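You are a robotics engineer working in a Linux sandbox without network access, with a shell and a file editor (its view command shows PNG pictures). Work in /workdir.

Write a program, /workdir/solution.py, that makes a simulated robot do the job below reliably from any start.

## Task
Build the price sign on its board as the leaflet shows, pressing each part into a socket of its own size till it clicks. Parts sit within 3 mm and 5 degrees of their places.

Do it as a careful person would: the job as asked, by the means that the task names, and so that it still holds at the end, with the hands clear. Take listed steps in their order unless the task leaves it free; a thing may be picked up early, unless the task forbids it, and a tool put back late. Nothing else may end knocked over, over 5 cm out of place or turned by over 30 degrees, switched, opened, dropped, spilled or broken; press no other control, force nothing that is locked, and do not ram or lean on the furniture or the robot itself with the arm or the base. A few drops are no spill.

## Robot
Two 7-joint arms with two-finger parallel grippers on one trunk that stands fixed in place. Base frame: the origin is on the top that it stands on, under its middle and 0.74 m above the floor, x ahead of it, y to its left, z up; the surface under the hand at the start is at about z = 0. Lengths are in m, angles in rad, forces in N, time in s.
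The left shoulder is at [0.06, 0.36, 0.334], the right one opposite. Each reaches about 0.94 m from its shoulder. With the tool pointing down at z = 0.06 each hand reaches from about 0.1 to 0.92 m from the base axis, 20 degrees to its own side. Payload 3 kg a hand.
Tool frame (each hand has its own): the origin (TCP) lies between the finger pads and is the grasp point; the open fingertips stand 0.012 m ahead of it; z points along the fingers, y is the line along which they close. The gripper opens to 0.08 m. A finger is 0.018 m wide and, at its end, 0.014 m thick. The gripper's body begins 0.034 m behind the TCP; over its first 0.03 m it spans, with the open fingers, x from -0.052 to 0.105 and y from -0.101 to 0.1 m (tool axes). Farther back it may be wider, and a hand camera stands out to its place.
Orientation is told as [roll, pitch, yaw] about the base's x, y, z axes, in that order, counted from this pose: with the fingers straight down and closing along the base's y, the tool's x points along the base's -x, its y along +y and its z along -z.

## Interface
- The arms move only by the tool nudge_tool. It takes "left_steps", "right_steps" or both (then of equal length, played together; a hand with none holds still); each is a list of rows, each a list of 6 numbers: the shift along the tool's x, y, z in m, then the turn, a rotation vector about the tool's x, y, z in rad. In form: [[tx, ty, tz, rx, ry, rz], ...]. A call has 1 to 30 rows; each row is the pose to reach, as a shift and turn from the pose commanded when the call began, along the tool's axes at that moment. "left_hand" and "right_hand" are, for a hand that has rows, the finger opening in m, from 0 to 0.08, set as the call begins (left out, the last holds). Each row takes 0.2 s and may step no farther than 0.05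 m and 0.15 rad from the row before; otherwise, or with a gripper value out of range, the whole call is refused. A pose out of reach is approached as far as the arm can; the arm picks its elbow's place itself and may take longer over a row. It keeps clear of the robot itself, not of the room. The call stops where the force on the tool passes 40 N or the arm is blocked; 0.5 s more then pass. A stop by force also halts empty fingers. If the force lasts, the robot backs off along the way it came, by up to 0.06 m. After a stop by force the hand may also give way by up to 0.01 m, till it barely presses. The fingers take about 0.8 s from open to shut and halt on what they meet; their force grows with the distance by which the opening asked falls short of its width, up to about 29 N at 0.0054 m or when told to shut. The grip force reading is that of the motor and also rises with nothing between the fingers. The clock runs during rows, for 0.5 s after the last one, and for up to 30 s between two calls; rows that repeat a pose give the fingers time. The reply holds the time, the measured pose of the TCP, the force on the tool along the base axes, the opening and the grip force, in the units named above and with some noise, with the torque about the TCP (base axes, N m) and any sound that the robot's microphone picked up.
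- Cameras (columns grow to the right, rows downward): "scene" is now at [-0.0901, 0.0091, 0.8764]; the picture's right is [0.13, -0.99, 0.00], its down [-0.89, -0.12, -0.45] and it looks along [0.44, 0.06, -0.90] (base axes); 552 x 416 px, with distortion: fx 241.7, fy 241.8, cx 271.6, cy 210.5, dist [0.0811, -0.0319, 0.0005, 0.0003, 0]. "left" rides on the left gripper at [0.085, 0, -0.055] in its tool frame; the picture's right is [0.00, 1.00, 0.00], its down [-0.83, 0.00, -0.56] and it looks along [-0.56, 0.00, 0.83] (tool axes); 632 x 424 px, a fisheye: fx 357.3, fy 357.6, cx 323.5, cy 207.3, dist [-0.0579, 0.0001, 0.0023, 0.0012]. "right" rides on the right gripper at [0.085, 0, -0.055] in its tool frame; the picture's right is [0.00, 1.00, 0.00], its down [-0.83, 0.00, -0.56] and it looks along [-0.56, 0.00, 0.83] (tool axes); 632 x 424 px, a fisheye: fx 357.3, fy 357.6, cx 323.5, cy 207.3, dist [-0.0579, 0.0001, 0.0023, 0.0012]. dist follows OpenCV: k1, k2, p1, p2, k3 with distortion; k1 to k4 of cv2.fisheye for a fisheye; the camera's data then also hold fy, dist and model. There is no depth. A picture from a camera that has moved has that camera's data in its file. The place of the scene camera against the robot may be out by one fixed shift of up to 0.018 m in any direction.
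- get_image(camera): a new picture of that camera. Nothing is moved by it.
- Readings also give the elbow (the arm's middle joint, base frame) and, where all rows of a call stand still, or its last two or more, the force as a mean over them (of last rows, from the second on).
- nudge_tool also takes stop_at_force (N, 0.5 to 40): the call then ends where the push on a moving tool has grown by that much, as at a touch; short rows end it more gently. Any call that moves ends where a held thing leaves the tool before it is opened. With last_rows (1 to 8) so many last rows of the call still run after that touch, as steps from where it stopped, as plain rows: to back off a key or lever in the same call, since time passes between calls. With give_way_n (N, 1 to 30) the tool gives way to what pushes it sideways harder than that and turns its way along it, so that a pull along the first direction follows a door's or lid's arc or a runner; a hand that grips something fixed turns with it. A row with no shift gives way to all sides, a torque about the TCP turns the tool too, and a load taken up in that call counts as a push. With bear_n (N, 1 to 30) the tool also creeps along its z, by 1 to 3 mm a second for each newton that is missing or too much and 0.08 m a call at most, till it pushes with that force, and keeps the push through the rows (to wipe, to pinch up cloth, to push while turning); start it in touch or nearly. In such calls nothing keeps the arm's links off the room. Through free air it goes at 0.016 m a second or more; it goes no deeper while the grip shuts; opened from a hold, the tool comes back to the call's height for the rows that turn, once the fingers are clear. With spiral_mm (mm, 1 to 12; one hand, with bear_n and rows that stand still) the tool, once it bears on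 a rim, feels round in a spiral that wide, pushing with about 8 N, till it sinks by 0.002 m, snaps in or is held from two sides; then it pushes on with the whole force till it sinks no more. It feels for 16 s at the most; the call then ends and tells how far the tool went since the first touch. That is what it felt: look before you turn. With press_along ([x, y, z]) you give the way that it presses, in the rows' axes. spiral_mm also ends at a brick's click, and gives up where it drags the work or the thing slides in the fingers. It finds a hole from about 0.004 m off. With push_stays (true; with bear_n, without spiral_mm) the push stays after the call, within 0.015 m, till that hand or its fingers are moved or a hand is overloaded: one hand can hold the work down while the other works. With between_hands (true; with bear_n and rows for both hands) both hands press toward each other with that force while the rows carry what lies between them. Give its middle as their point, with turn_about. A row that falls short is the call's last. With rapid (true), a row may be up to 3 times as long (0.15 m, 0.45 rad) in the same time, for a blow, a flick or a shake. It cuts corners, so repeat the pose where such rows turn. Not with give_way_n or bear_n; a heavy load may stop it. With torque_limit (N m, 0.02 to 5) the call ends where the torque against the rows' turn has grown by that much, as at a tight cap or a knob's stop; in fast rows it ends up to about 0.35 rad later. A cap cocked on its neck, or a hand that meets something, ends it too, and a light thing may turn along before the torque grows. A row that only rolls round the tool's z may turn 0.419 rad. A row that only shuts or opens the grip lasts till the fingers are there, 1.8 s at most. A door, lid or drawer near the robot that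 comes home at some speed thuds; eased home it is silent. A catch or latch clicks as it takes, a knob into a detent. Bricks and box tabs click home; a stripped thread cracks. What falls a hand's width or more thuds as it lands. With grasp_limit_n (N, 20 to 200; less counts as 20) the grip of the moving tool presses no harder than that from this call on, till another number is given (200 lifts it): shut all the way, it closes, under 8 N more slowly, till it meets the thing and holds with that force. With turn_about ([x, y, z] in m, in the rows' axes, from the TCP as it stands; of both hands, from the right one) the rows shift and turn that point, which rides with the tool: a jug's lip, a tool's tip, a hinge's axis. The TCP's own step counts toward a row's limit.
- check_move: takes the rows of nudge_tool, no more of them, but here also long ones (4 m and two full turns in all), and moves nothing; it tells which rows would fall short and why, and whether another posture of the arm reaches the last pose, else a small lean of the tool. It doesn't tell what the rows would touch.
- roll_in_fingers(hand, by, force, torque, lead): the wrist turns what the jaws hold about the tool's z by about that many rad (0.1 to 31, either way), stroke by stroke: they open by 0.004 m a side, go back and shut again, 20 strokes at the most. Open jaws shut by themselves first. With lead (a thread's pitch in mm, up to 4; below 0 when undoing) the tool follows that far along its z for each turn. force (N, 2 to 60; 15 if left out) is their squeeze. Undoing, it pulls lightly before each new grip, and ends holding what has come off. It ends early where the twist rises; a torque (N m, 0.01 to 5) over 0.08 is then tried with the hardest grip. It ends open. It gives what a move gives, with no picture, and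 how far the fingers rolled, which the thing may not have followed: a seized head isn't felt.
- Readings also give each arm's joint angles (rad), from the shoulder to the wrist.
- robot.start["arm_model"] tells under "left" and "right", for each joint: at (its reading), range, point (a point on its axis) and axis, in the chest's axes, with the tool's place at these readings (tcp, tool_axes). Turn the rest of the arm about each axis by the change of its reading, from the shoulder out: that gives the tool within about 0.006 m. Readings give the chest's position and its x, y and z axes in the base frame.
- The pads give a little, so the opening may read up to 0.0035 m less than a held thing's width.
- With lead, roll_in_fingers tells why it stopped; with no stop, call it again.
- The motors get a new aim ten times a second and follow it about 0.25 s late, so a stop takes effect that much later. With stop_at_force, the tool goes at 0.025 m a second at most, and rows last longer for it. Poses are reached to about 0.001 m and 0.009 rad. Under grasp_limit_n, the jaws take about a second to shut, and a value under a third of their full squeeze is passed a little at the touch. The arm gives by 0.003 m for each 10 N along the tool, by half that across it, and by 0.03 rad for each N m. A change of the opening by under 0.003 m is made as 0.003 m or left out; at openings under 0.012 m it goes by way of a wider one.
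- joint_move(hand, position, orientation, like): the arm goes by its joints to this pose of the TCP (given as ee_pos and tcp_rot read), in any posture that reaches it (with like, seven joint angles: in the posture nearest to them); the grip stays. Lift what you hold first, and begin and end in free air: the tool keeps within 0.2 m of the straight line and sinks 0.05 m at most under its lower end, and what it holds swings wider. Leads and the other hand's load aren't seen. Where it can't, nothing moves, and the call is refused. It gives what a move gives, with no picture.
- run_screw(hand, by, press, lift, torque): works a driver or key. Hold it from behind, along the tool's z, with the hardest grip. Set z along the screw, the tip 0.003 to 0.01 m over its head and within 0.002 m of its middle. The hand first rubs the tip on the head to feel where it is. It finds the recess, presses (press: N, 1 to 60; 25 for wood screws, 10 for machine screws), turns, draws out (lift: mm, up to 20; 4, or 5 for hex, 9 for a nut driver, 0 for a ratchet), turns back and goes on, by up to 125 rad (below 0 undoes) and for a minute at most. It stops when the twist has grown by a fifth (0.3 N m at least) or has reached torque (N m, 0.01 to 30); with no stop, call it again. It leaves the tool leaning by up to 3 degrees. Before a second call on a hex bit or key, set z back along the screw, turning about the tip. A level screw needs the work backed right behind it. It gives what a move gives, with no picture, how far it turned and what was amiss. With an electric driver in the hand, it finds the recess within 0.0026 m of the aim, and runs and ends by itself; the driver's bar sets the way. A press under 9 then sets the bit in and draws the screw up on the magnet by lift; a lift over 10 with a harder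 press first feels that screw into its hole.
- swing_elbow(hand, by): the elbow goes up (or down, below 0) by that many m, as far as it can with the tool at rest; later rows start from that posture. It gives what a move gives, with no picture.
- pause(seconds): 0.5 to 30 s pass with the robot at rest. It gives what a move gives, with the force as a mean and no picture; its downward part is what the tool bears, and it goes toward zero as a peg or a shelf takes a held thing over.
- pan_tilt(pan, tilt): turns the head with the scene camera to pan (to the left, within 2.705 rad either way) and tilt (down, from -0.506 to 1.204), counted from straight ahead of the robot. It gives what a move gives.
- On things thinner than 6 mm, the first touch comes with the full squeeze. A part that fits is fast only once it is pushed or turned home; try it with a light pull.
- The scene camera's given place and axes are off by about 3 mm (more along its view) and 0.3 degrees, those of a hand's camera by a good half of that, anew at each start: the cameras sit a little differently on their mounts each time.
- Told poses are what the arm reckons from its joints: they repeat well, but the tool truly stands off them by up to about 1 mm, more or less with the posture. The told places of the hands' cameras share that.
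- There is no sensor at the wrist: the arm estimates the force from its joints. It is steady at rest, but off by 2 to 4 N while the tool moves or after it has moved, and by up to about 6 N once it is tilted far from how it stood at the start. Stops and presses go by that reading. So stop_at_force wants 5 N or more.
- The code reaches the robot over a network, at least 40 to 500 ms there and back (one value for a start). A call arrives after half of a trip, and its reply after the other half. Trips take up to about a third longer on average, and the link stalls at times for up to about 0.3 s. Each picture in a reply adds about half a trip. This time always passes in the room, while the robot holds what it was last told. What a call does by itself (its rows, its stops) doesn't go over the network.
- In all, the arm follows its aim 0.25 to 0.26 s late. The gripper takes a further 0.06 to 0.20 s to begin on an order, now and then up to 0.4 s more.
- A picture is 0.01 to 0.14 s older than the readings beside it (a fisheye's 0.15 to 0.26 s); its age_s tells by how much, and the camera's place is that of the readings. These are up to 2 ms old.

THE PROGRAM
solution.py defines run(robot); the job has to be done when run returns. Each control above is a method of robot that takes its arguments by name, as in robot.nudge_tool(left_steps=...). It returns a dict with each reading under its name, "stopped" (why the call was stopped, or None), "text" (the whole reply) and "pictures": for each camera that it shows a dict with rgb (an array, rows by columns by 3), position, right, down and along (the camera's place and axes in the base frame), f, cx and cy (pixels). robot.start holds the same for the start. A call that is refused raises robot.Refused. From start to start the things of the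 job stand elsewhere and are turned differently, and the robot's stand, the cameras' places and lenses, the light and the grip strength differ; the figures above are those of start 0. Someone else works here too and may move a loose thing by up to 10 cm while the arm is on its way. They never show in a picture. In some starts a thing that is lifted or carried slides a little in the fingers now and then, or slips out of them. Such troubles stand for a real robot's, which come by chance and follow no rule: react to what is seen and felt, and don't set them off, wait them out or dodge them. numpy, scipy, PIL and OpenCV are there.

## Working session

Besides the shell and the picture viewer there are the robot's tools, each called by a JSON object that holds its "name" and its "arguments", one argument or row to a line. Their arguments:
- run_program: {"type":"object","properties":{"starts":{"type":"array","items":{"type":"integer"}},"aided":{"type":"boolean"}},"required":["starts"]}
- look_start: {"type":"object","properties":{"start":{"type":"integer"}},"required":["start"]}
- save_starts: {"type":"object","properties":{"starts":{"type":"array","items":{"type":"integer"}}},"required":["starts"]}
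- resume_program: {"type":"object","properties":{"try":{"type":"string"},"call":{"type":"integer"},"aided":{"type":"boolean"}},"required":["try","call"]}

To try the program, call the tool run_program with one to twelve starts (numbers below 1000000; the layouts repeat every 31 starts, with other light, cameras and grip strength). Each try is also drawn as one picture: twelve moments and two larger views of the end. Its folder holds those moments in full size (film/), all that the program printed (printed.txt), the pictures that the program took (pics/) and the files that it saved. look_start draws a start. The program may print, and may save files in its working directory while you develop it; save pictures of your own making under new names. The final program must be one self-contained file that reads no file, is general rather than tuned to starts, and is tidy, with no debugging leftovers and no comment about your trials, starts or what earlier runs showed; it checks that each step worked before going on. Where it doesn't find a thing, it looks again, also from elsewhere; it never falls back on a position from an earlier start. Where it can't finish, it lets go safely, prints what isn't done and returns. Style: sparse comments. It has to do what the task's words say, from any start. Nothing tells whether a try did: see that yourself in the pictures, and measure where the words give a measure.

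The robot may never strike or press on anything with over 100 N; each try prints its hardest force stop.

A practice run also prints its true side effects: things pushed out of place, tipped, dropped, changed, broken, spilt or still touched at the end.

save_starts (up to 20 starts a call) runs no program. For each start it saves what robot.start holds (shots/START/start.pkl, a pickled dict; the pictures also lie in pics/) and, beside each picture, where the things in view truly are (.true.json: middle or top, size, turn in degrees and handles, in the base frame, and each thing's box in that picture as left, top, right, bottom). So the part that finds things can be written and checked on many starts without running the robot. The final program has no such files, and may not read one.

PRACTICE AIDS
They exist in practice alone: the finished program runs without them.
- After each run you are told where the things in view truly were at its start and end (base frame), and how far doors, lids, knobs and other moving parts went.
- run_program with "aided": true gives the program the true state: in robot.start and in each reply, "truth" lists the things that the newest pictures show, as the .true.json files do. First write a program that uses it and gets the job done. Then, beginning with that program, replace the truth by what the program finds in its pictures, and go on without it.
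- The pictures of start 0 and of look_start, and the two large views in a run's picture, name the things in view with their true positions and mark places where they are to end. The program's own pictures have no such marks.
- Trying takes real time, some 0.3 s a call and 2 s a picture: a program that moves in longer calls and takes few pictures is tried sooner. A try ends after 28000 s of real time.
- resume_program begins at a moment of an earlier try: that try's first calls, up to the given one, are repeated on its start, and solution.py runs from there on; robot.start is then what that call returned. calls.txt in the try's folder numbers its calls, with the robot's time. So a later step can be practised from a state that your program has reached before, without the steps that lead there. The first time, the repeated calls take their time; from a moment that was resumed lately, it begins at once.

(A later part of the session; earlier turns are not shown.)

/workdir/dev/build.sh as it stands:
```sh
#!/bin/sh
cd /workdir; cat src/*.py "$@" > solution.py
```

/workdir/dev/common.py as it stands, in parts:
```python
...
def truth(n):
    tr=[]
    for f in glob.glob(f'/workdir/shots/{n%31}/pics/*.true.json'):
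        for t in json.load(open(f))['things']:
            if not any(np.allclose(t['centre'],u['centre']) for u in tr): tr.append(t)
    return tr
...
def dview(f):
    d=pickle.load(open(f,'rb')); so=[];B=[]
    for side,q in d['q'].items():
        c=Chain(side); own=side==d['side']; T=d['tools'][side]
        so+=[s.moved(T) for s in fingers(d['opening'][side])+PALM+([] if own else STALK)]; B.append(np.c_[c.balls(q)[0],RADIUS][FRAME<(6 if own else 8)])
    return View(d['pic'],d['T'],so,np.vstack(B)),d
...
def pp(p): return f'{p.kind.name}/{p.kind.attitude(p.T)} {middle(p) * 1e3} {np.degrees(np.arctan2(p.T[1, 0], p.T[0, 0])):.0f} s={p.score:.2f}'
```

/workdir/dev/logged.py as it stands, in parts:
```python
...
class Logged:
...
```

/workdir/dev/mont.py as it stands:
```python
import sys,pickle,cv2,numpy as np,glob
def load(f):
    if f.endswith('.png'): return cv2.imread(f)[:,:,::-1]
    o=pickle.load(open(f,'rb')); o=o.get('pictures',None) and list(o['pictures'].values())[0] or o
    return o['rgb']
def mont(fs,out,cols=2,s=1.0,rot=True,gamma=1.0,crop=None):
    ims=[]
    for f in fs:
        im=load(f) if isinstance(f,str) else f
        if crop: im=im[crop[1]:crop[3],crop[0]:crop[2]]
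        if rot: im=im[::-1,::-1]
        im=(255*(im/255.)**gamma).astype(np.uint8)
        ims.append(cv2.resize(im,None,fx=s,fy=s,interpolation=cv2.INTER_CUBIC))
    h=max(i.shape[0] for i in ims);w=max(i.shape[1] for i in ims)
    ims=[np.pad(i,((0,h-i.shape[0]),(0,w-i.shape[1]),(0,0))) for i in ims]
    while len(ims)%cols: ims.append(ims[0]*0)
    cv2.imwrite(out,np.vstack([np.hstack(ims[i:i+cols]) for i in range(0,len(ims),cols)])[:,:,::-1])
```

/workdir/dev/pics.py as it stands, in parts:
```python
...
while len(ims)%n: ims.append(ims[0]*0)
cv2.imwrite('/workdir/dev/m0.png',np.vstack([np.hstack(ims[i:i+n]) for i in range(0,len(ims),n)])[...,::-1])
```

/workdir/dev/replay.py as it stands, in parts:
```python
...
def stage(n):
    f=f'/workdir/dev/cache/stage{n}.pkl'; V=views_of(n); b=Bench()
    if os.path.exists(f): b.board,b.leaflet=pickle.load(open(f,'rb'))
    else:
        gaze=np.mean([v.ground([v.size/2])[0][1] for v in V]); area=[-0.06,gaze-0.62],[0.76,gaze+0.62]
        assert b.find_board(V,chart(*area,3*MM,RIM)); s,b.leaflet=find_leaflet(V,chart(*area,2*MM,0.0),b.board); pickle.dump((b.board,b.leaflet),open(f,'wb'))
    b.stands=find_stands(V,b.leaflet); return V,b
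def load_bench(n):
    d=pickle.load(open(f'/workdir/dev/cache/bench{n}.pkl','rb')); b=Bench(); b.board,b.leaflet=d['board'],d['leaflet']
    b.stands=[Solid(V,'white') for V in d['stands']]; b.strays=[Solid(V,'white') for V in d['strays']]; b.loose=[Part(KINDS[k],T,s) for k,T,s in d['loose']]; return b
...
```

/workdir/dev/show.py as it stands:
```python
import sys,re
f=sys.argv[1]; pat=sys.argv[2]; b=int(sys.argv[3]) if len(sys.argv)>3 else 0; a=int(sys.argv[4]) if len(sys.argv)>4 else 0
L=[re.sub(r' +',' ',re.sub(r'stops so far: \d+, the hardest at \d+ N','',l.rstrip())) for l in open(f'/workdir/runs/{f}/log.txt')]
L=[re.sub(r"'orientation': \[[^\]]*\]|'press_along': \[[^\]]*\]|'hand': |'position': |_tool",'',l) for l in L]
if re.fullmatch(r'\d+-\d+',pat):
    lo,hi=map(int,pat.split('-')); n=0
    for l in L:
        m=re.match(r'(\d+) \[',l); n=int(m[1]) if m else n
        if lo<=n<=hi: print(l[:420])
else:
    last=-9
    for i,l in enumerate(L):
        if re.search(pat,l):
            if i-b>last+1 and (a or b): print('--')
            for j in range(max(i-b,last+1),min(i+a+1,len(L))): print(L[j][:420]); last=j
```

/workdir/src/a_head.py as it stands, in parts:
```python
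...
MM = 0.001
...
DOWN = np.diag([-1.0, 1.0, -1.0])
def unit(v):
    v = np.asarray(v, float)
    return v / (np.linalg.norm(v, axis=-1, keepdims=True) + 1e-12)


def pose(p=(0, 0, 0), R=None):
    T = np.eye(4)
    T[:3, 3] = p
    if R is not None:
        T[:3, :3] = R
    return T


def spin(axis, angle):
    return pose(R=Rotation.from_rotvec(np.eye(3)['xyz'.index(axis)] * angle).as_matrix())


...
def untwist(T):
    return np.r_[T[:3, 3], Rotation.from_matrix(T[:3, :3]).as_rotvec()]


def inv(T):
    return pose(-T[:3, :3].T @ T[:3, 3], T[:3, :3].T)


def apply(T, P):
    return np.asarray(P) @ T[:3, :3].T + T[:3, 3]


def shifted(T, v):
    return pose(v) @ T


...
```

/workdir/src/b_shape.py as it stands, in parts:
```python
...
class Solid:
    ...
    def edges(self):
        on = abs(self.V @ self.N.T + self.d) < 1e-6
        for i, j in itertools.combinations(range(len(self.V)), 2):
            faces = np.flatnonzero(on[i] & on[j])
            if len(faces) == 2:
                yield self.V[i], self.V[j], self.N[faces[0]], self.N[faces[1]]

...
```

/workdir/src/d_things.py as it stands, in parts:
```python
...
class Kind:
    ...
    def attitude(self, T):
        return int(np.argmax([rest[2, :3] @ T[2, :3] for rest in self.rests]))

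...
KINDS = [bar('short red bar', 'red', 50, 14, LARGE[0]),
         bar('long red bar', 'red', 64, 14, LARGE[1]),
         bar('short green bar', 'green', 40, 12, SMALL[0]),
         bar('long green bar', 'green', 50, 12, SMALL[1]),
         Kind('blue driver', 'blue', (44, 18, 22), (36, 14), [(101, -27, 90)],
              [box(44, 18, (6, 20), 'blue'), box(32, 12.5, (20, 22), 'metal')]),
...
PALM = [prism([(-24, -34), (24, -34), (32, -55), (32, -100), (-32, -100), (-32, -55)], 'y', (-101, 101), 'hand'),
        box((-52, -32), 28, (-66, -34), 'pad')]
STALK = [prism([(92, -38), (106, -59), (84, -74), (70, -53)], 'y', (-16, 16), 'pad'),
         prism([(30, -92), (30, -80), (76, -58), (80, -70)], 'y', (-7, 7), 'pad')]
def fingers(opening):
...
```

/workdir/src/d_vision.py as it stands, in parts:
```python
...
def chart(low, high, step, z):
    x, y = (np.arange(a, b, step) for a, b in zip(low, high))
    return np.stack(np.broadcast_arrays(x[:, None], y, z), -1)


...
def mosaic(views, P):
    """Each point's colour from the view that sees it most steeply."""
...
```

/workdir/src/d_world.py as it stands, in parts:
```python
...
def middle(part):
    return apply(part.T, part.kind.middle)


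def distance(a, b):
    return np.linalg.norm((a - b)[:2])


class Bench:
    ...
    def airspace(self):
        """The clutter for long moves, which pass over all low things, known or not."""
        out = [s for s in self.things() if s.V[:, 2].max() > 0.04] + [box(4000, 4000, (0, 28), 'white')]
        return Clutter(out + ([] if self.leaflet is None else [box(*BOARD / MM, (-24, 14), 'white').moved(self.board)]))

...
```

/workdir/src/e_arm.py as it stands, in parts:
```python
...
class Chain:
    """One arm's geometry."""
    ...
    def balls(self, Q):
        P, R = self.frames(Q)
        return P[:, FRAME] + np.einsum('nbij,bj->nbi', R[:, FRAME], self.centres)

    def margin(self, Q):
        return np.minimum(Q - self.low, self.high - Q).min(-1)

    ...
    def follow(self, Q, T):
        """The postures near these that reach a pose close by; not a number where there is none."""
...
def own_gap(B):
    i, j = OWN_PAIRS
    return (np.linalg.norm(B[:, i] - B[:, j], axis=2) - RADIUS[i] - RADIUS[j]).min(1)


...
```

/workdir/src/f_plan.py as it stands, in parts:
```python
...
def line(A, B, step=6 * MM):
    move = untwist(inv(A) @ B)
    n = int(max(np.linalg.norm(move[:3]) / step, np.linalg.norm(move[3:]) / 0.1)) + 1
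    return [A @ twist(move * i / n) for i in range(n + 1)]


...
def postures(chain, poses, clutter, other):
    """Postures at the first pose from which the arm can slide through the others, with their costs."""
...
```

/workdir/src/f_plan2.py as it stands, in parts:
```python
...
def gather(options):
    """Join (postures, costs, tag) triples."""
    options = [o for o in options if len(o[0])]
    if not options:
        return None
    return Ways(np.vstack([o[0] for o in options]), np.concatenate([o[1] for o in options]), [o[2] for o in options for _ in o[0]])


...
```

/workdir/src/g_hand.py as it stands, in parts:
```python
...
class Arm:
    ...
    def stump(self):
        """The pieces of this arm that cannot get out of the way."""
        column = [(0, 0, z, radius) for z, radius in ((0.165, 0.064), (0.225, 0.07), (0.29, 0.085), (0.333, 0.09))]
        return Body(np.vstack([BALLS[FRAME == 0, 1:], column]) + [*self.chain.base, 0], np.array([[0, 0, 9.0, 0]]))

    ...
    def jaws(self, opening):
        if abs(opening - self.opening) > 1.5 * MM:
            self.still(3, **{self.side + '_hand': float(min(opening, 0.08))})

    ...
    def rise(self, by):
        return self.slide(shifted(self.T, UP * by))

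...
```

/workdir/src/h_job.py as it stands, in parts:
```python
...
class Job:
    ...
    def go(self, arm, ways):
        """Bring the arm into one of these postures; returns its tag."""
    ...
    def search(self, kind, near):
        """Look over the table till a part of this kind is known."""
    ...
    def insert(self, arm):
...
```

```bash
cd /workdir; cat > dev/maps.py <<'E'
from replay import *
ims=[]
for n in map(int,sys.argv[1:]):
    V,_=stage(n); b=load_bench(n); y=b.leaflet[1,3]; P=chart([-0.08,y-0.75],[0.7,y+0.75],2*MM,0.005); pic,_=mosaic(V,P)
    im=np.ascontiguousarray(np.uint8(np.clip(pic*[95,110,125],0,255)))
    px=lambda Q:np.int32((np.asarray(Q)[:,:2]-P[0,0,:2])/(2*MM))[:,::-1].copy()
    for s in b.strays: cv2.polylines(im,[cv2.convexHull(px(s.V))],True,(255,0,255),1)
    for p in b.loose: cv2.polylines(im,[cv2.convexHull(px(apply(p.T,p.kind.shape.V)))],True,(0,255,255) if p.kind.attitude(p.T)==0 else (255,255,0),1)
    for s in b.stands: cv2.polylines(im,[cv2.convexHull(px(s.V))],True,(255,128,0),1)
    im=im[::-1,::-1].copy(); cv2.putText(im,str(n),(5,20),0,0.7,(255,0,0),2); ims.append(im[:390,:750])
cv2.imwrite('/workdir/dev/m0.png',np.vstack([np.hstack(ims[i:i+2]) for i in range(0,len(ims),2)])[...,::-1])
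E
python3 dev/maps.py 2 14 19 21 26 12; cat > /tmp/x.py <<'E'
import sys; sys.path.insert(0,'/workdir/dev')
from replay import *
for n in (2,4,6,14,16,17,19,21,23,27,28,29,30):
    b=load_bench(n)
    for t in truth(n):
        if t['name'] in [k.name for k in KINDS]:
            p=min(b.loose,key=lambda p:distance(middle(p),np.array(t['centre']))); d=distance(middle(p),np.array(t['centre']))
            if d>0.005 or p.kind.attitude(p.T)!=(1 if 'driver' in t['name'] else 0): print(n,t['name'],t['centre'],t['tilt'],pp(p))
E
python3 /tmp/x.py
```

```text
2 long green bar [0.188, -0.217, 0.006] 90 long green bar/1 [ 190.04 -219.39    9.  ] 70 s=0.82
4 long red bar [0.366, 0.215, 0.007] 90 long red bar/1 [368.89 213.79   9.  ] 133 s=0.81
6 long red bar [0.451, 0.2, 0.007] 90 long red bar/1 [445.1  196.22   9.  ] 104 s=0.74
14 short red bar [0.108, 0.222, 0.007] 90 short red bar/1 [103.69 218.84   9.  ] 105 s=0.81
14 short red bar [0.214, 0.177, 0.007] 90 short red bar/1 [209.15 175.93   9.  ] 47 s=0.81
14 long red bar [0.378, 0.322, 0.007] 90 long red bar/1 [376.52 324.     9.  ] 48 s=0.82
16 long red bar [0.47, 0.321, 0.007] 90 long red bar/1 [467.13 320.92   9.  ] 70 s=0.81
16 long green bar [0.225, -0.043, 0.006] 90 long green bar/1 [219.58 -42.56   9.  ] 90 s=0.78
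17 long red bar [0.46, 0.318, 0.007] 90 long red bar/1 [461.41 315.82   9.  ] 93 s=0.79
19 short green bar [0.173, -0.177, 0.006] 90 short green bar/1 [ 169.88 -183.48    9.  ] 112 s=0.82
19 short green bar [0.524, -0.247, 0.006] 90 short green bar/1 [ 519.06 -247.3     9.  ] -156 s=0.81
19 long green bar [0.473, -0.183, 0.006] 90 long green bar/1 [ 468.81 -182.59    9.  ] 118 s=0.83
21 short red bar [0.174, 0.269, 0.007] 90 short red bar/1 [175.69 264.64   9.  ] 89 s=0.76
21 short green bar [0.387, -0.404, 0.006] 90 short green bar/1 [ 388.19 -401.88    9.  ] 159 s=0.83
21 long green bar [0.517, -0.229, 0.006] 90 long green bar/1 [ 512.48 -227.56    9.  ] 95 s=0.83
23 long red bar [0.41, 0.409, 0.007] 90 long red bar/0 [403.98 406.94   7.  ] -93 s=0.74
23 yellow dot [0.375, 0.286, 0.007] 90 yellow dot/0 [372.35 281.43   7.  ] -68 s=0.65
27 long green bar [0.438, 0.108, 0.006] 90 long green bar/1 [433.01 105.91   9.  ] 115 s=0.80
28 short green bar [0.274, -0.054, 0.006] 90 short green bar/1 [274.47 -58.1    9.  ] 60 s=0.84
29 long red bar [0.488, 0.073, 0.007] 90 long red bar/1 [483.97  72.     9.  ] 125 s=0.74
29 long green bar [0.487, -0.225, 0.006] 90 long green bar/1 [ 488.9  -223.23    9.  ] 86 s=0.82
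30 long red bar [0.322, 0.284, 0.007] 90 long red bar/1 [323.1  286.92   9.  ] 156 s=0.81
```

View /workdir/dev/m0.png

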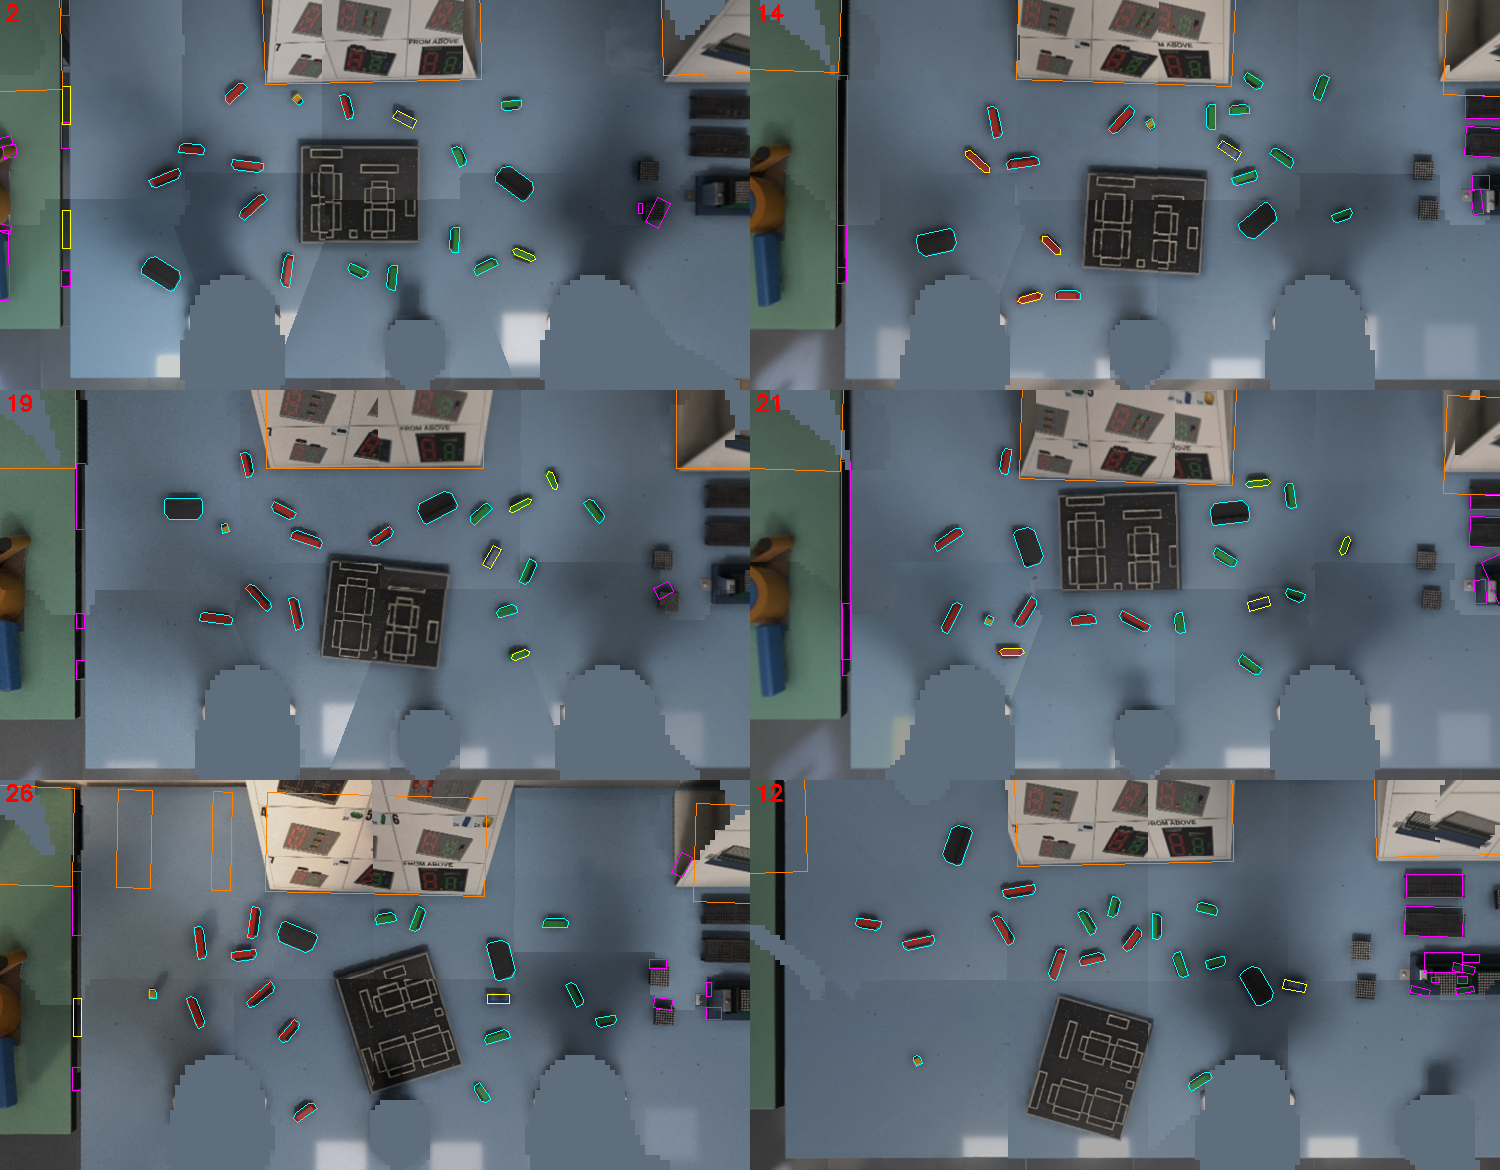

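```bash
cd /workdir; ls dev; grep -l check_move dev/*.py; grep -h check_move runs/01[56]*/log.txt | cut -c1-330 | head -12; cat runs/016_start4/printed.txt | cut -c1-200 | head -40
```

```text
balls.py
board0.py
board1.py
build.sh
cache
common.py
debug.py
dims.py
dims2.py
fake.py
fing.py
fing2.py
geo.py
hand0.py
kin0.py
kin1.py
lib0.py
logged.py
m0.png
m1.png
m2.png
m3.png
maps.py
mont.py
ortho.py
pics.py
probe1.py
probe2.py
probe3.py
probe4.py
probe5.py
probe6.py
probe7.py
pushes.py
replay.py
show.py
sub.py
survey_only.py
t.py
t2.py
t3.py
t4.py
t5.py
t6.py
t7.py
t8.py
t9.py
dev/probe2.py
dev/probe5.py
5 [5] check_move {'right_steps': '28 rows to [ -0.88 185.06 109.87  -5.    -2.99   2.21]'} ->   right hand would fall short: row 10, 11, 12, 13, 14, 15, 16, 17, 18, 19, 20, 21, 22, 23, 24, 25, 26, 27, 28 (row 10: the arm would meet the robot's body; short by 0.003 m and 0.0 rad; no clear posture reaches the last pose from here)
9 [9] check_move {'right_steps': '28 rows to [-184.8    -0.31  135.7     3.     -0.      2.41]'} ->   right hand would fall short: row 9, 10, 11, 12, 13, 14, 15, 16, 17, 18, 19, 20, 21, 22, 23, 24, 25, 26, 27, 28 (row 9: the arm would meet the robot's body; short by 0.006 m and 0.0 rad; no clear posture reaches the last pose fro
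11 [12] check_move {'right_steps': '28 rows to [-32.44   0.28 225.81  -0.43   3.    -0.41]'} ->   right hand would fall short: row 16, 17, 18, 19, 20, 21, 22, 23, 24, 25, 26, 27, 28 (row 16: the arm would meet the robot's body; short by 0.004 m and 0.0 rad; no clear posture reaches the last pose from here)
14 [15] check_move {'right_steps': '28 rows to [ -0.46 184.67 110.84   4.    -2.     1.2 ]'} ->   right hand would fall short: row 10, 11, 12, 13, 14, 15, 16, 17, 18, 19, 20, 21, 22, 23, 24, 25, 26, 27, 28 (row 10: the arm would meet the robot's body; short by 0.004 m and 0.0 rad; no clear posture reaches the last pose from here
17 [19] check_move {'right_steps': '28 rows to [-184.96   -1.08  135.53    4.     -2.      1.4 ]'} ->   right hand would fall short: row 9, 10, 11, 12, 13, 14, 15, 16, 17, 18, 19, 20, 21, 22, 23, 24, 25, 26, 27, 28 (row 9: the arm would meet the robot's body; short by 0.007 m and 0.0 rad; no clear posture reaches the last pose f
19 [21] check_move {'right_steps': '28 rows to [-33.63   0.24 225.28   0.29  -2.     0.28]'} ->   right hand would fall short: row 16, 17, 18, 19, 20, 21, 22, 23, 24, 25, 26, 27, 28 (row 16: the arm would meet the robot's body; short by 0.004 m and 0.0 rad; no clear posture reaches the last pose from here)
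22 [25] check_move {'right_steps': '28 rows to [  0.59 185.19 110.54  -3.     3.    -0.8 ]'} ->   right hand would fall short: row 19, 20, 21, 22, 23, 24, 25, 26, 27, 28 (row 19: the arm would meet the robot's body; short by 0.005 m and 0.0 rad; no clear posture reaches the last pose from here)
24 [27] check_move {'right_steps': '28 rows to [-185.61    0.54  135.56   -5.     -4.      1.42]'} ->   right hand would fall short: row 19, 20, 21, 22, 23, 24, 25, 26, 27, 28 (row 19: the arm would meet the robot's body; short by 0.007 m and 0.0 rad; no clear posture reaches the last pose from here)
True
True 0.0133
[1.5 0.  0. ] [293.4 -17.5  31.9] [-3.6, -2.5, 2.3] [0.05, 0.28, 0.02] 0.0133 
[1.5 0.  0. ] [293.5 -17.5  31.8] [-9.0, -2.6, 1.7] [0.04, 0.0, -0.12] 0.0133 
[1.5 0.  0. ] [294.2 -17.5  31.9] [-9.4, -4.0, 3.3] [0.05, 0.26, 0.0] 0.0133 
[1.5 0.  0. ] [296.8 -17.8  31.6] [-8.6, -2.3, 0.3] [0.04, -0.11, -0.1] 0.0133 
[1.5 0.  0. ] [298.  -18.2  31.7] [-9.4, -3.1, 0.1] [-0.04, 0.08, 0.13] 0.0133 
[1.5 0.  0. ] [299.1 -17.8  31.8] [-8.3, -4.7, 0.1] [-0.07, 0.16, 0.14] 0.0133 
[1.5 0.  0. ] [300.6 -18.1  31.8] [-7.7, -3.4, 0.3] [0.01, 0.18, 0.17] 0.0133 
[1.5 0.  0. ] [302.2 -17.9  31.8] [-9.3, -6.7, 1.7] [0.11, 0.11, 0.2] 0.0133 
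[1.5 0.  0. ] [302.9 -18.1  31.8] [-9.1, -4.2, 0.4] [0.17, 0.13, 0.17] 0.0133 
[-1.  0.  0.] [303.  -18.1  31.8] [-8.9, -4.3, 0.3] [0.18, 0.14, 0.17] 0.0133 
[-1.  0.  0.] [303.  -18.1  31.9] [-6.7, -7.0, 1.0] [0.16, 0.06, 0.25] 0.0133 
[-1.  0.  0.] [303.  -18.1  31.9] [-3.7, -4.9, 0.3] [0.25, -0.2, 0.05] 0.0133 
[0.  0.  1.5] [303.  -18.1  32. ] [-2.1, -6.9, -3.1] [0.15, 0.02, 0.29] 0.0133 
[0.  0.  1.5] [302.7 -17.9  32. ] [-3.2, -5.4, -9.0] [0.2, 0.03, 0.15] 0.0133 
[0.  0.  1.5] [303.3 -17.5  32.7] [-1.5, -2.3, -13.5] [0.29, -0.1, -0.02] 0.0133 
[0.  0.  1.5] [303.2 -18.   34.4] [-1.9, -2.3, -14.0] [0.15, -0.14, 0.04] 0.0133 
[0.  0.  1.5] [303.1 -18.   35.4] [-1.2, -2.0, -14.4] [0.1, -0.1, -0.04] 0.0133 
[0.  0.  1.5] [303.3 -17.8  37.5] [-0.1, -2.0, -14.5] [0.1, 0.05, -0.06] 0.0133 
[0.  0.  1.5] [303.9 -18.   38.7] [-1.4, -1.4, -14.6] [-0.02, -0.06, -0.04] 0.0133 
[0.  0.  1.5] [303.9 -17.8  40.6] [0.4, 0.1, -14.5] [-0.14, 0.07, -0.04] 0.0133 
[2. 0. 0.] [305.8 -17.4  40.8] [-0.9, -0.9, -13.8] [-0.14, 0.05, -0.01] 0.0133 
[2. 0. 0.] [307.5 -18.   40.8] [-1.7, -0.5, -13.1] [-0.12, 0.03, 0.01] 0.0133 
[2. 0. 0.] [309.6 -17.7  40.4] [-1.9, -0.5, -12.7] [-0.16, 0.01, 0.1] 0.0133 
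[2. 0. 0.] [311.7 -17.5  40.6] [-2.4, -0.4, -13.2] [-0.08, -0.07, 0.0] 0.0133 
[2. 0. 0.] [313.3 -18.2  40.5] [-2.7, -1.4, -13.0] [-0.03, -0.04, 0.08] 0.0133 
[ 0.  0. -2.] [313.4 -17.6  38.8] [-1.2, -0.6, -12.4] [-0.06, 0.03, 0.0] 0.0133 
[ 0.  0. -2.] [313.2 -17.6  36.7] [-1.4, -1.8, -11.7] [-0.1, 0.01, -0.05] 0.0133 
[ 0.  0. -2.] [313.3 -17.8  35.3] [-1.9, -1.1, -11.4] [0.07, -0.04, 0.03] 0.0133 
[ 0.  0. -2.] [313.2 -17.6  33.5] [-2.0, -1.7, -8.9] [0.09, -0.06, 0.02] 0.0133 
[ 0.  0. -2.] [313.2 -17.6  33.5] [-1.8, -1.0, -3.4] [0.1, -0.18, -0.12] 0.0133 
[ 0.  0. -2.] [313.2 -17.6  33.5] [-2.4, -2.2, 3.7] [0.09, -0.23, -0.12] 0.0133 
board [  314.17     2.28    24.       0.      -0.   -1572.24]
```

```bash
cd /workdir; cat > dev/probe8.py <<'E'

import re
def run(robot):
    global ROBOT
    ROBOT = robot = Logged(robot)
    job = Job(robot); arm = job.arms[1]; out = []
    for a in job.arms: a.rise(0.38 - a.T[2, 3])
    arm.jaws(0.02)
    air = job.bench.airspace()
    def tool(phi, r, z, tilt, yaw, half):
        # tilt leans the hand away from the base; half = 0 puts the camera toward the base
        return pose(arm.chain.base * [1, 1, 0]) @ spin('z', phi) @ pose([r, 0, z]) @ spin('z', yaw) @ spin('y', tilt) @ pose(R=DOWN) @ spin('z', half)
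    for phi in (-0.7, 0.2, 1.1):
        for half, tilts in ((0, (0.8, 0.95, 0.6, 0.3)), (np.pi, (0.55, 0.3, 0.0))):
            T = tool(phi, 0.27, 0.24, tilts[0], 0, half)
            Q, cost = postures(arm.chain, [T], air, arm.other.stump())
            try: job.go(arm, gather([(Q, cost, None)]))
            except Exception as e:
                print('no', phi, half, e); continue
            for tilt, yaw, z in itertools.product(tilts, (0, 0.5, -0.5, 1.0), (0.017, 0.028)):
                if z > 0.02 and yaw: continue
                rs = np.arange(0.2, 0.075, -0.005)
                poses = [tool(phi, 0.27, z + 0.05, tilt, yaw, half), tool(phi, 0.23, z, tilt, yaw, half)] + [tool(phi, r, z, tilt, yaw, half) for r in rs]
                text = robot.check_move(right_steps=[untwist(inv(arm.T) @ P).tolist() for P in poses])['text']
                m = re.search(r'\(row (\d+): ([^;]*); short by ([\d.]+)', text)
                out.append(dict(q=arm.q, poses=poses, phi=phi, half=half, tilt=tilt, yaw=yaw, z=z, row=m and int(m[1]), why=m and m[2], short=m and float(m[3]), text=text))
    pickle.dump(out, open('probe.pkl', 'wb'))
E
dev/build.sh dev/logged.py dev/probe8.py
```

```text
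(no output)
```

{"name": "run_program", "arguments": {
  "starts": [11],
  "aided": true
}}

```text
start 11: the program ran to its end; ended at 28 s after 76 calls; force stops 0; side effects: none; picture: runs/021_start11/film.png
truly, at the start (base frame, m): sign board middle [0.322, 0.408, 0.012], turned -89.0 degrees; short red bar middle [0.174, 0.313, 0.007], turned -47.0 degrees; short red bar middle [0.438, 0.75, 0.007], turned -17.0 degrees; short red bar middle [0.469, 0.417, 0.007], turned 165.0 degrees; long red bar middle [0.199, 0.638, 0.007], turned 130.0 degrees; long red bar middle [0.323, 0.727, 0.007], turned 135.0 degrees; long red bar middle [0.311, 0.592, 0.007], turned -55.0 degrees; short green bar middle [0.25, 0.052, 0.006], turned -11.0 degrees; short green bar middle [0.269, 0.115, 0.006], turned 12.0 degrees; short green bar middle [0.375, 0.195, 0.006], turned 88.0 degrees; long green bar middle [0.187, 0.2, 0.006], turned -140.0 degrees; long green bar middle [0.355, 0.069, 0.006], turned 172.0 degrees; long green bar middle [0.438, 0.196, 0.006], turned 94.0 degrees; long green bar middle [0.503, 0.094, 0.006], turned -163.0 degrees; yellow dot middle [0.232, 0.571, 0.007], turned -1.0 degrees; blue driver middle [0.314, 0.235, 0.01], turned -179.0 degrees
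truly, at the end (base frame, m): sign board middle [0.322, 0.408, 0.012], turned -89.0 degrees; short red bar middle [0.174, 0.313, 0.007], turned -47.0 degrees; short red bar middle [0.438, 0.75, 0.007], turned -17.0 degrees; short red bar middle [0.469, 0.417, 0.007], turned 165.0 degrees; long red bar middle [0.199, 0.638, 0.007], turned 130.0 degrees; long red bar middle [0.323, 0.727, 0.007], turned 135.0 degrees; long red bar middle [0.311, 0.592, 0.007], turned -55.0 degrees; short green bar middle [0.25, 0.052, 0.006], turned -11.0 degrees; short green bar middle [0.269, 0.115, 0.006], turned 12.0 degrees; short green bar middle [0.375, 0.195, 0.006], turned 88.0 degrees; long green bar middle [0.187, 0.2, 0.006], turned -140.0 degrees; long green bar middle [0.355, 0.069, 0.006], turned 172.0 degrees; long green bar middle [0.438, 0.196, 0.006], turned 94.0 degrees; long green bar middle [0.503, 0.094, 0.006], turned -163.0 degrees; yellow dot middle [0.232, 0.571, 0.007], turned -1.0 degrees; blue driver middle [0.314, 0.235, 0.01], turned -179.0 degrees
no -0.7 0 'NoneType' object has no attribute 'cost'
no 0.2 0 'NoneType' object has no attribute 'cost'
```

```bash
cd /workdir; cat > dev/t10.py <<'E'
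from common import *
D=pickle.load(open('/workdir/runs/021_start11/probe.pkl','rb')); c=Chain('right')
def dense(solids): return np.vstack([np.linspace(a,b,40) for s in solids for a,b,_,_ in s.edges()])
G=dict(palm=dense(PALM[:1]),box=dense(PALM[1:]),stalk=dense(STALK),fing=dense(fingers(0.02)))
rows=[]
for d in D:
    if d['row'] is None: print(d['phi'],d['half']>0,d['tilt'],d['yaw'],d['z'],'free'); continue
    k=d['row']-1; T=d['poses'][k]; rad=unit((T[:3,3]-c.base)*[1,1,0]); T=shifted(T,rad*d['short']); q=d['q'][None]; path=[c.tool(d['q'])]+d['poses'][:k]+[T]
    for A,B in zip(path,path[1:]):
        for S in line(A,B,0.02): q=c.follow(q,S)
    s=''
    for name,P in G.items():
        W=apply(T,P)-c.base; r=np.hypot(W[:,0],W[:,1]); s+=f' {name} {r.min()*1e3:.0f}@{W[r.argmin(),2]*1e3:.0f}'
    if d['phi']==0.2 or d['yaw']==0 and d['z']<0.02: print(d['phi'],int(d['half']>0),d['tilt'],d['yaw'],d['z'],'|',k,f'r={distance(T[:3,3],c.base)*1e3:.0f}',d['why'][-12:],s,f'own {own_gap(c.balls(q))[0]*1e3:.0f} m {c.margin(q)[0]:.2f}')
E
python3 dev/t10.py
```

```text
-0.7 1 0.55 0 0.017 | 15 r=141 he shoulder)  palm 138@58 box 114@72 stalk 208@69 fing 127@10 own -25 m 0.09
-0.7 1 0.3 0 0.017 | 4 r=197 he shoulder)  palm 183@78 box 157@64 stalk 249@84 fing 185@7 own -20 m 0.09
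-0.7 1 0.0 0 0.017 | 0 r=289 robot's body  palm 257@166 box 237@132 stalk 319@158 fing 279@71 own -16 m 0.13
0.2 1 0.55 0 0.017 | 15 r=142 he shoulder)  palm 139@58 box 115@72 stalk 209@69 fing 128@10 own -24 m 0.03
0.2 1 0.55 0 0.028 | 14 r=147 he shoulder)  palm 144@69 box 120@83 stalk 214@80 fing 133@21 own -26 m 0.01
0.2 1 0.55 0.5 0.017 | 13 r=151 robot's body  palm 130@58 box 121@72 stalk 210@69 fing 128@10 own -26 m 0.05
0.2 1 0.55 -0.5 0.017 | 17 r=130 he shoulder)  palm 111@58 box 100@72 stalk 190@69 fing 107@10 own -33 m -0.05
0.2 1 0.55 1.0 0.017 | 10 r=164 robot's body  palm 94@58 box 139@72 stalk 204@69 fing 137@10 own -31 m 0.05
0.2 1 0.3 0 0.017 | 3 r=199 he shoulder)  palm 185@78 box 159@64 stalk 251@84 fing 187@7 own -21 m 0.06
0.2 1 0.3 0 0.028 | 2 r=204 he shoulder)  palm 190@89 box 164@75 stalk 256@95 fing 192@18 own -29 m 0.04
0.2 1 0.3 0.5 0.017 | 6 r=187 robot's body  palm 150@78 box 146@64 stalk 232@84 fing 166@7 own -33 m 0.04
0.2 1 0.3 -0.5 0.017 | 8 r=176 he shoulder)  palm 140@78 box 135@64 stalk 221@84 fing 155@7 own -33 m -0.04
0.2 1 0.3 1.0 0.017 | 8 r=176 he shoulder)  palm 94@78 box 145@64 stalk 204@84 fing 145@40 own -41 m 0.00
0.2 1 0.0 0 0.017 | 0 r=292 robot's body  palm 260@166 box 240@132 stalk 322@158 fing 282@71 own -20 m 0.10
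0.2 1 0.0 0 0.028 | 0 r=290 robot's body  palm 258@177 box 238@143 stalk 320@169 fing 280@82 own -23 m 0.08
0.2 1 0.0 0.5 0.017 | 0 r=290 robot's body  palm 226@121 box 238@132 stalk 314@158 fing 265@88 own -21 m 0.12
0.2 1 0.0 -0.5 0.017 | 1 r=264 he shoulder)  palm 201@71 box 212@82 stalk 288@108 fing 239@38 own nan m nan
0.2 1 0.0 1.0 0.017 | 0 r=291 robot's body  palm 191@121 box 254@132 stalk 303@158 fing 255@88 own -19 m 0.14
1.1 0 0.8 0 0.017 | 16 r=136 robot's body  palm 144@57 box 183@17 stalk 99@108 fing 122@14 own 18 m 0.11
1.1 0 0.95 0 0.017 | 19 r=120 robot's body  palm 134@55 box 166@10 stalk 97@113 fing 105@16 own 18 m 0.17
1.1 0 0.6 0 0.017 | 12 r=156 robot's body  palm 155@58 box 202@26 stalk 102@99 fing 142@11 own 17 m 0.03
1.1 0 0.3 0 0.017 | 5 r=189 robot's body  palm 175@78 box 230@39 stalk 105@104 fing 177@7 own 24 m -0.06
1.1 1 0.55 0 0.017 | 15 r=141 he shoulder)  palm 138@58 box 114@72 stalk 208@69 fing 127@10 own -26 m 0.09
1.1 1 0.3 0 0.017 | 4 r=197 he shoulder)  palm 183@78 box 157@64 stalk 249@84 fing 185@7 own -21 m 0.09
1.1 1 0.0 0 0.017 | 0 r=292 robot's body  palm 260@166 box 240@132 stalk 322@158 fing 282@71 own -14 m 0.14
```

```bash
cd /workdir; for r in 017_start4 017_start28 017_start6; do echo == $r; python3 dev/show.py $r '# push.*False' 1 3 | sed 's/q=\[[^]]*\]//; s/[a-z]*_steps.: .[0-9]* rows to \[0. 0. 0. 0. 0. 0.\].,//' | cut -c1-330 | head -24; done
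```

```text
== 017_start4
--
509 [1253] nudge {' 'bear_n': 30, } -> t=789.7 p=[266.5 -93.2 50.5]  F=[-5.2, 10.0, 28.9] w=0.0036 g=0.1 
 # push (0.0s) False
510 [1255] nudge {'left_steps': '2 rows to [ 2.27 -5.14 -33.55 -5.13 26.07 8.8 ]'} -> t=790.7 p=[263.1 -97.5 72.2]  F=[-0.5, -0.7, -0.1] w=0.0043 g=0.1 
511 [1256] get_image {'camera': 'left'} ->
 # fit_board (0.3s) 0.87 n=760 [ 0.33 -0.85 -0.73 -3.36 1.84 -7.98]
== 017_start28
--
469 [1332] nudge {' 'bear_n': 25, , 'spiral_mm': 3} -> t=895.4 p=[321. 179. 36.5]  F=[-1.2, 0.4, 1.4] w=0.011 g=41.8 stopped in row 3 (left hand): it sank and bears again, or is held from two sides; the commanded pose is now the measured one the left tool went since the first touch: [-0.0007, 0.001, -0.0012] stopped in row 3 (le
 # push (0.0s) False
470 [1334] nudge {' 'left_hand': 0.018000000000000002} -> t=897.1 p=[320.9 179. 36.5]  F=[-0.6, 0.1, -1.0] w=0.018 g=0.1 heard: snap
471 [1336] nudge {'left_steps': '2 rows to [ 0.09 -0.49 -45. 0. 0. 0. ]'} -> t=898.6 p=[320.7 179.4 81.2]  F=[-1.6, 0.2, 0.1] w=0.018 g=0.0
472 [1337] get_image {'camera': 'left'} ->
--
475 [1343] nudge {' 'bear_n': 30, } -> t=904.7 p=[320.6 184.3 48.1]  F=[-1.4, -0.1, 2.4] w=0.0041 g=0.0 stopped in row 3 (left hand): the force on the tool passed its limit at 40 N (the readings are from after the stop); the commanded pose is now the measured one stopped in row 3 (left hand): the force on the tool passed its lim
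 # push (0.0s) False
476 [1345] nudge {'left_steps': '2 rows to [ -0.1 -5.03 -33.08 7.01 1.95 -7.01]'} -> t=906.1 p=[321.1 179.2 80.8]  F=[-0.8, 1.1, 0.6] w=0.0041 g=0.0 
477 [1347] get_image {'camera': 'left'} ->
 # fit_board (0.4s) 0.82 n=896 [-0.36 -0.85 -0.98 -2.85 0.05 -2.23]
--
479 [1351] nudge {' 'bear_n': 30, } -> t=910.4 p=[320.5 185.1 48.2]  F=[-0.2, 0.2, 3.6] w=0.0041 g=0.1 stopped in row 3 (left hand): the force on the tool passed its limit at 40 N (the readings are from after the stop); the commanded pose is now the measured one stopped in row 3 (left hand): the force on the tool passed its limi
 # push (0.0s) False
480 [1352] nudge {'left_steps': '2 rows to [ -0.51 -5.9 -32.6 14. -2. 0.01]'} -> t=911.8 p=[321.4 179. 79.9]  F=[-0.2, -1.1, -0.6] w=0.0041 g=0.0 
481 [1353] get_image {'camera': 'left'} ->
 # fit_board (0.4s) 0.81 n=890 [-0.39 -0.94 -1.12 -4.73 0.88 -2.32]
--
605 [1653] nudge {' 'bear_n': 25, , 'spiral_mm': 3} -> t=1199.9 p=[378.1 156.5 41.5]  F=[0.1, -1.6, 4.2] w=0.0035 g=41.8 the right tool went since the first touch: [0.0004, 0.0008, -0.0026] 
 # push (0.0s) False
606 [1656] nudge {'right_steps': '2 rows to [ -4.11 0.2 -39.79 0. 0. 0. ]'} -> t=1201.1 p=[377.6 156.8 79.6]  F=[1.5, 0.1, -0.4] w=0.0035 g=41.6 
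 # mount TROUBLE ('the visor did not go into its socket',)
607 [1659] joint_move {'right', [0.3575, 0.1451, 0.1626], 'like': [1.29, 0.34, -0.27, -2.11, 0.35, 2.46, -0.15], } -> t=1203.0 p=[357.5 144.9 162.8]  F=[0.7, 0.4, 0.4] w=0.0035 g=42.1 
== 017_start6
--
574 [1491] nudge {' 'bear_n': 30, } -> t=1033.6 p=[300.5 -85.7 50.4]  F=[-3.0, 6.8, 29.8] w=0.0058 g=4.1 
 # push (0.0s) False
575 [1492] nudge {'left_steps': '2 rows to [ -1.61 -8.21 -32.47 -6. 9. -0.01]'} -> t=1034.9 p=[298.3 -76.5 70.3]  F=[-0.9, -0.2, -0.7] w=0.0044 g=0.1 
576 [1494] get_image {'camera': 'left'} ->
 # fit_board (0.4s) 0.84 n=729 [-0.47 -0.62 -0.28 4.55 4.81 -0.91]
```

```bash
cd /workdir; ls runs/017_start4 | grep pkl | tail -22 | tr '\n' ' '; ls runs/017_start6 | grep pkl | tail -16 | tr '\n' ' '; cat > /tmp/x.py <<'E'
import sys; sys.path.insert(0,'/workdir/dev')
from common import *
ims=[]
for run in ('017_start4','017_start6','017_start28'):
    fs=sorted(glob.glob(f'/workdir/runs/{run}/v*.pkl'))
    f=[f for f in fs if 'confirm' in f][-1]; g=[f for f in fs if 'sight' in f][-2]
    for f in (g,f):
        v,d=dview(f); ims.append((255*(v.rgb/255)**0.6).astype(np.uint8))
im=np.vstack([np.hstack(ims[0::2]),np.hstack(ims[1::2])])
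cv2.imwrite('/workdir/dev/m0.png',cv2.resize(im,None,fx=0.8,fy=0.8)[...,::-1])
E
python3 /tmp/x.py
```

```text
v0501_sight.pkl v0506_confirm.pkl v0511_confirm.pkl v0516_pick.pkl v0526_hand_over.pkl v0532_hand_over.pkl v0538_sight.pkl v0541_sight.pkl v0546_confirm.pkl v0551_pick.pkl v0559_hand_over.pkl v0565_hand_over.pkl v0568_sight.pkl v0571_sight.pkl v0576_confirm.pkl v0578_look.pkl v0580_look.pkl v0582_look.pkl v0584_look.pkl v0586_look.pkl v0588_look.pkl v0591_look.pkl v0625_sight.pkl v0628_sight.pkl v0633_confirm.pkl v0639_pick.pkl v0650_hand_over.pkl v0656_hand_over.pkl v0661_sight.pkl v0664_sight.pkl v0669_confirm.pkl v0672_look.pkl v0674_look.pkl v0676_look.pkl v0680_look.pkl v0682_look.pkl v0684_look.pkl v0686_look.pkl 
```

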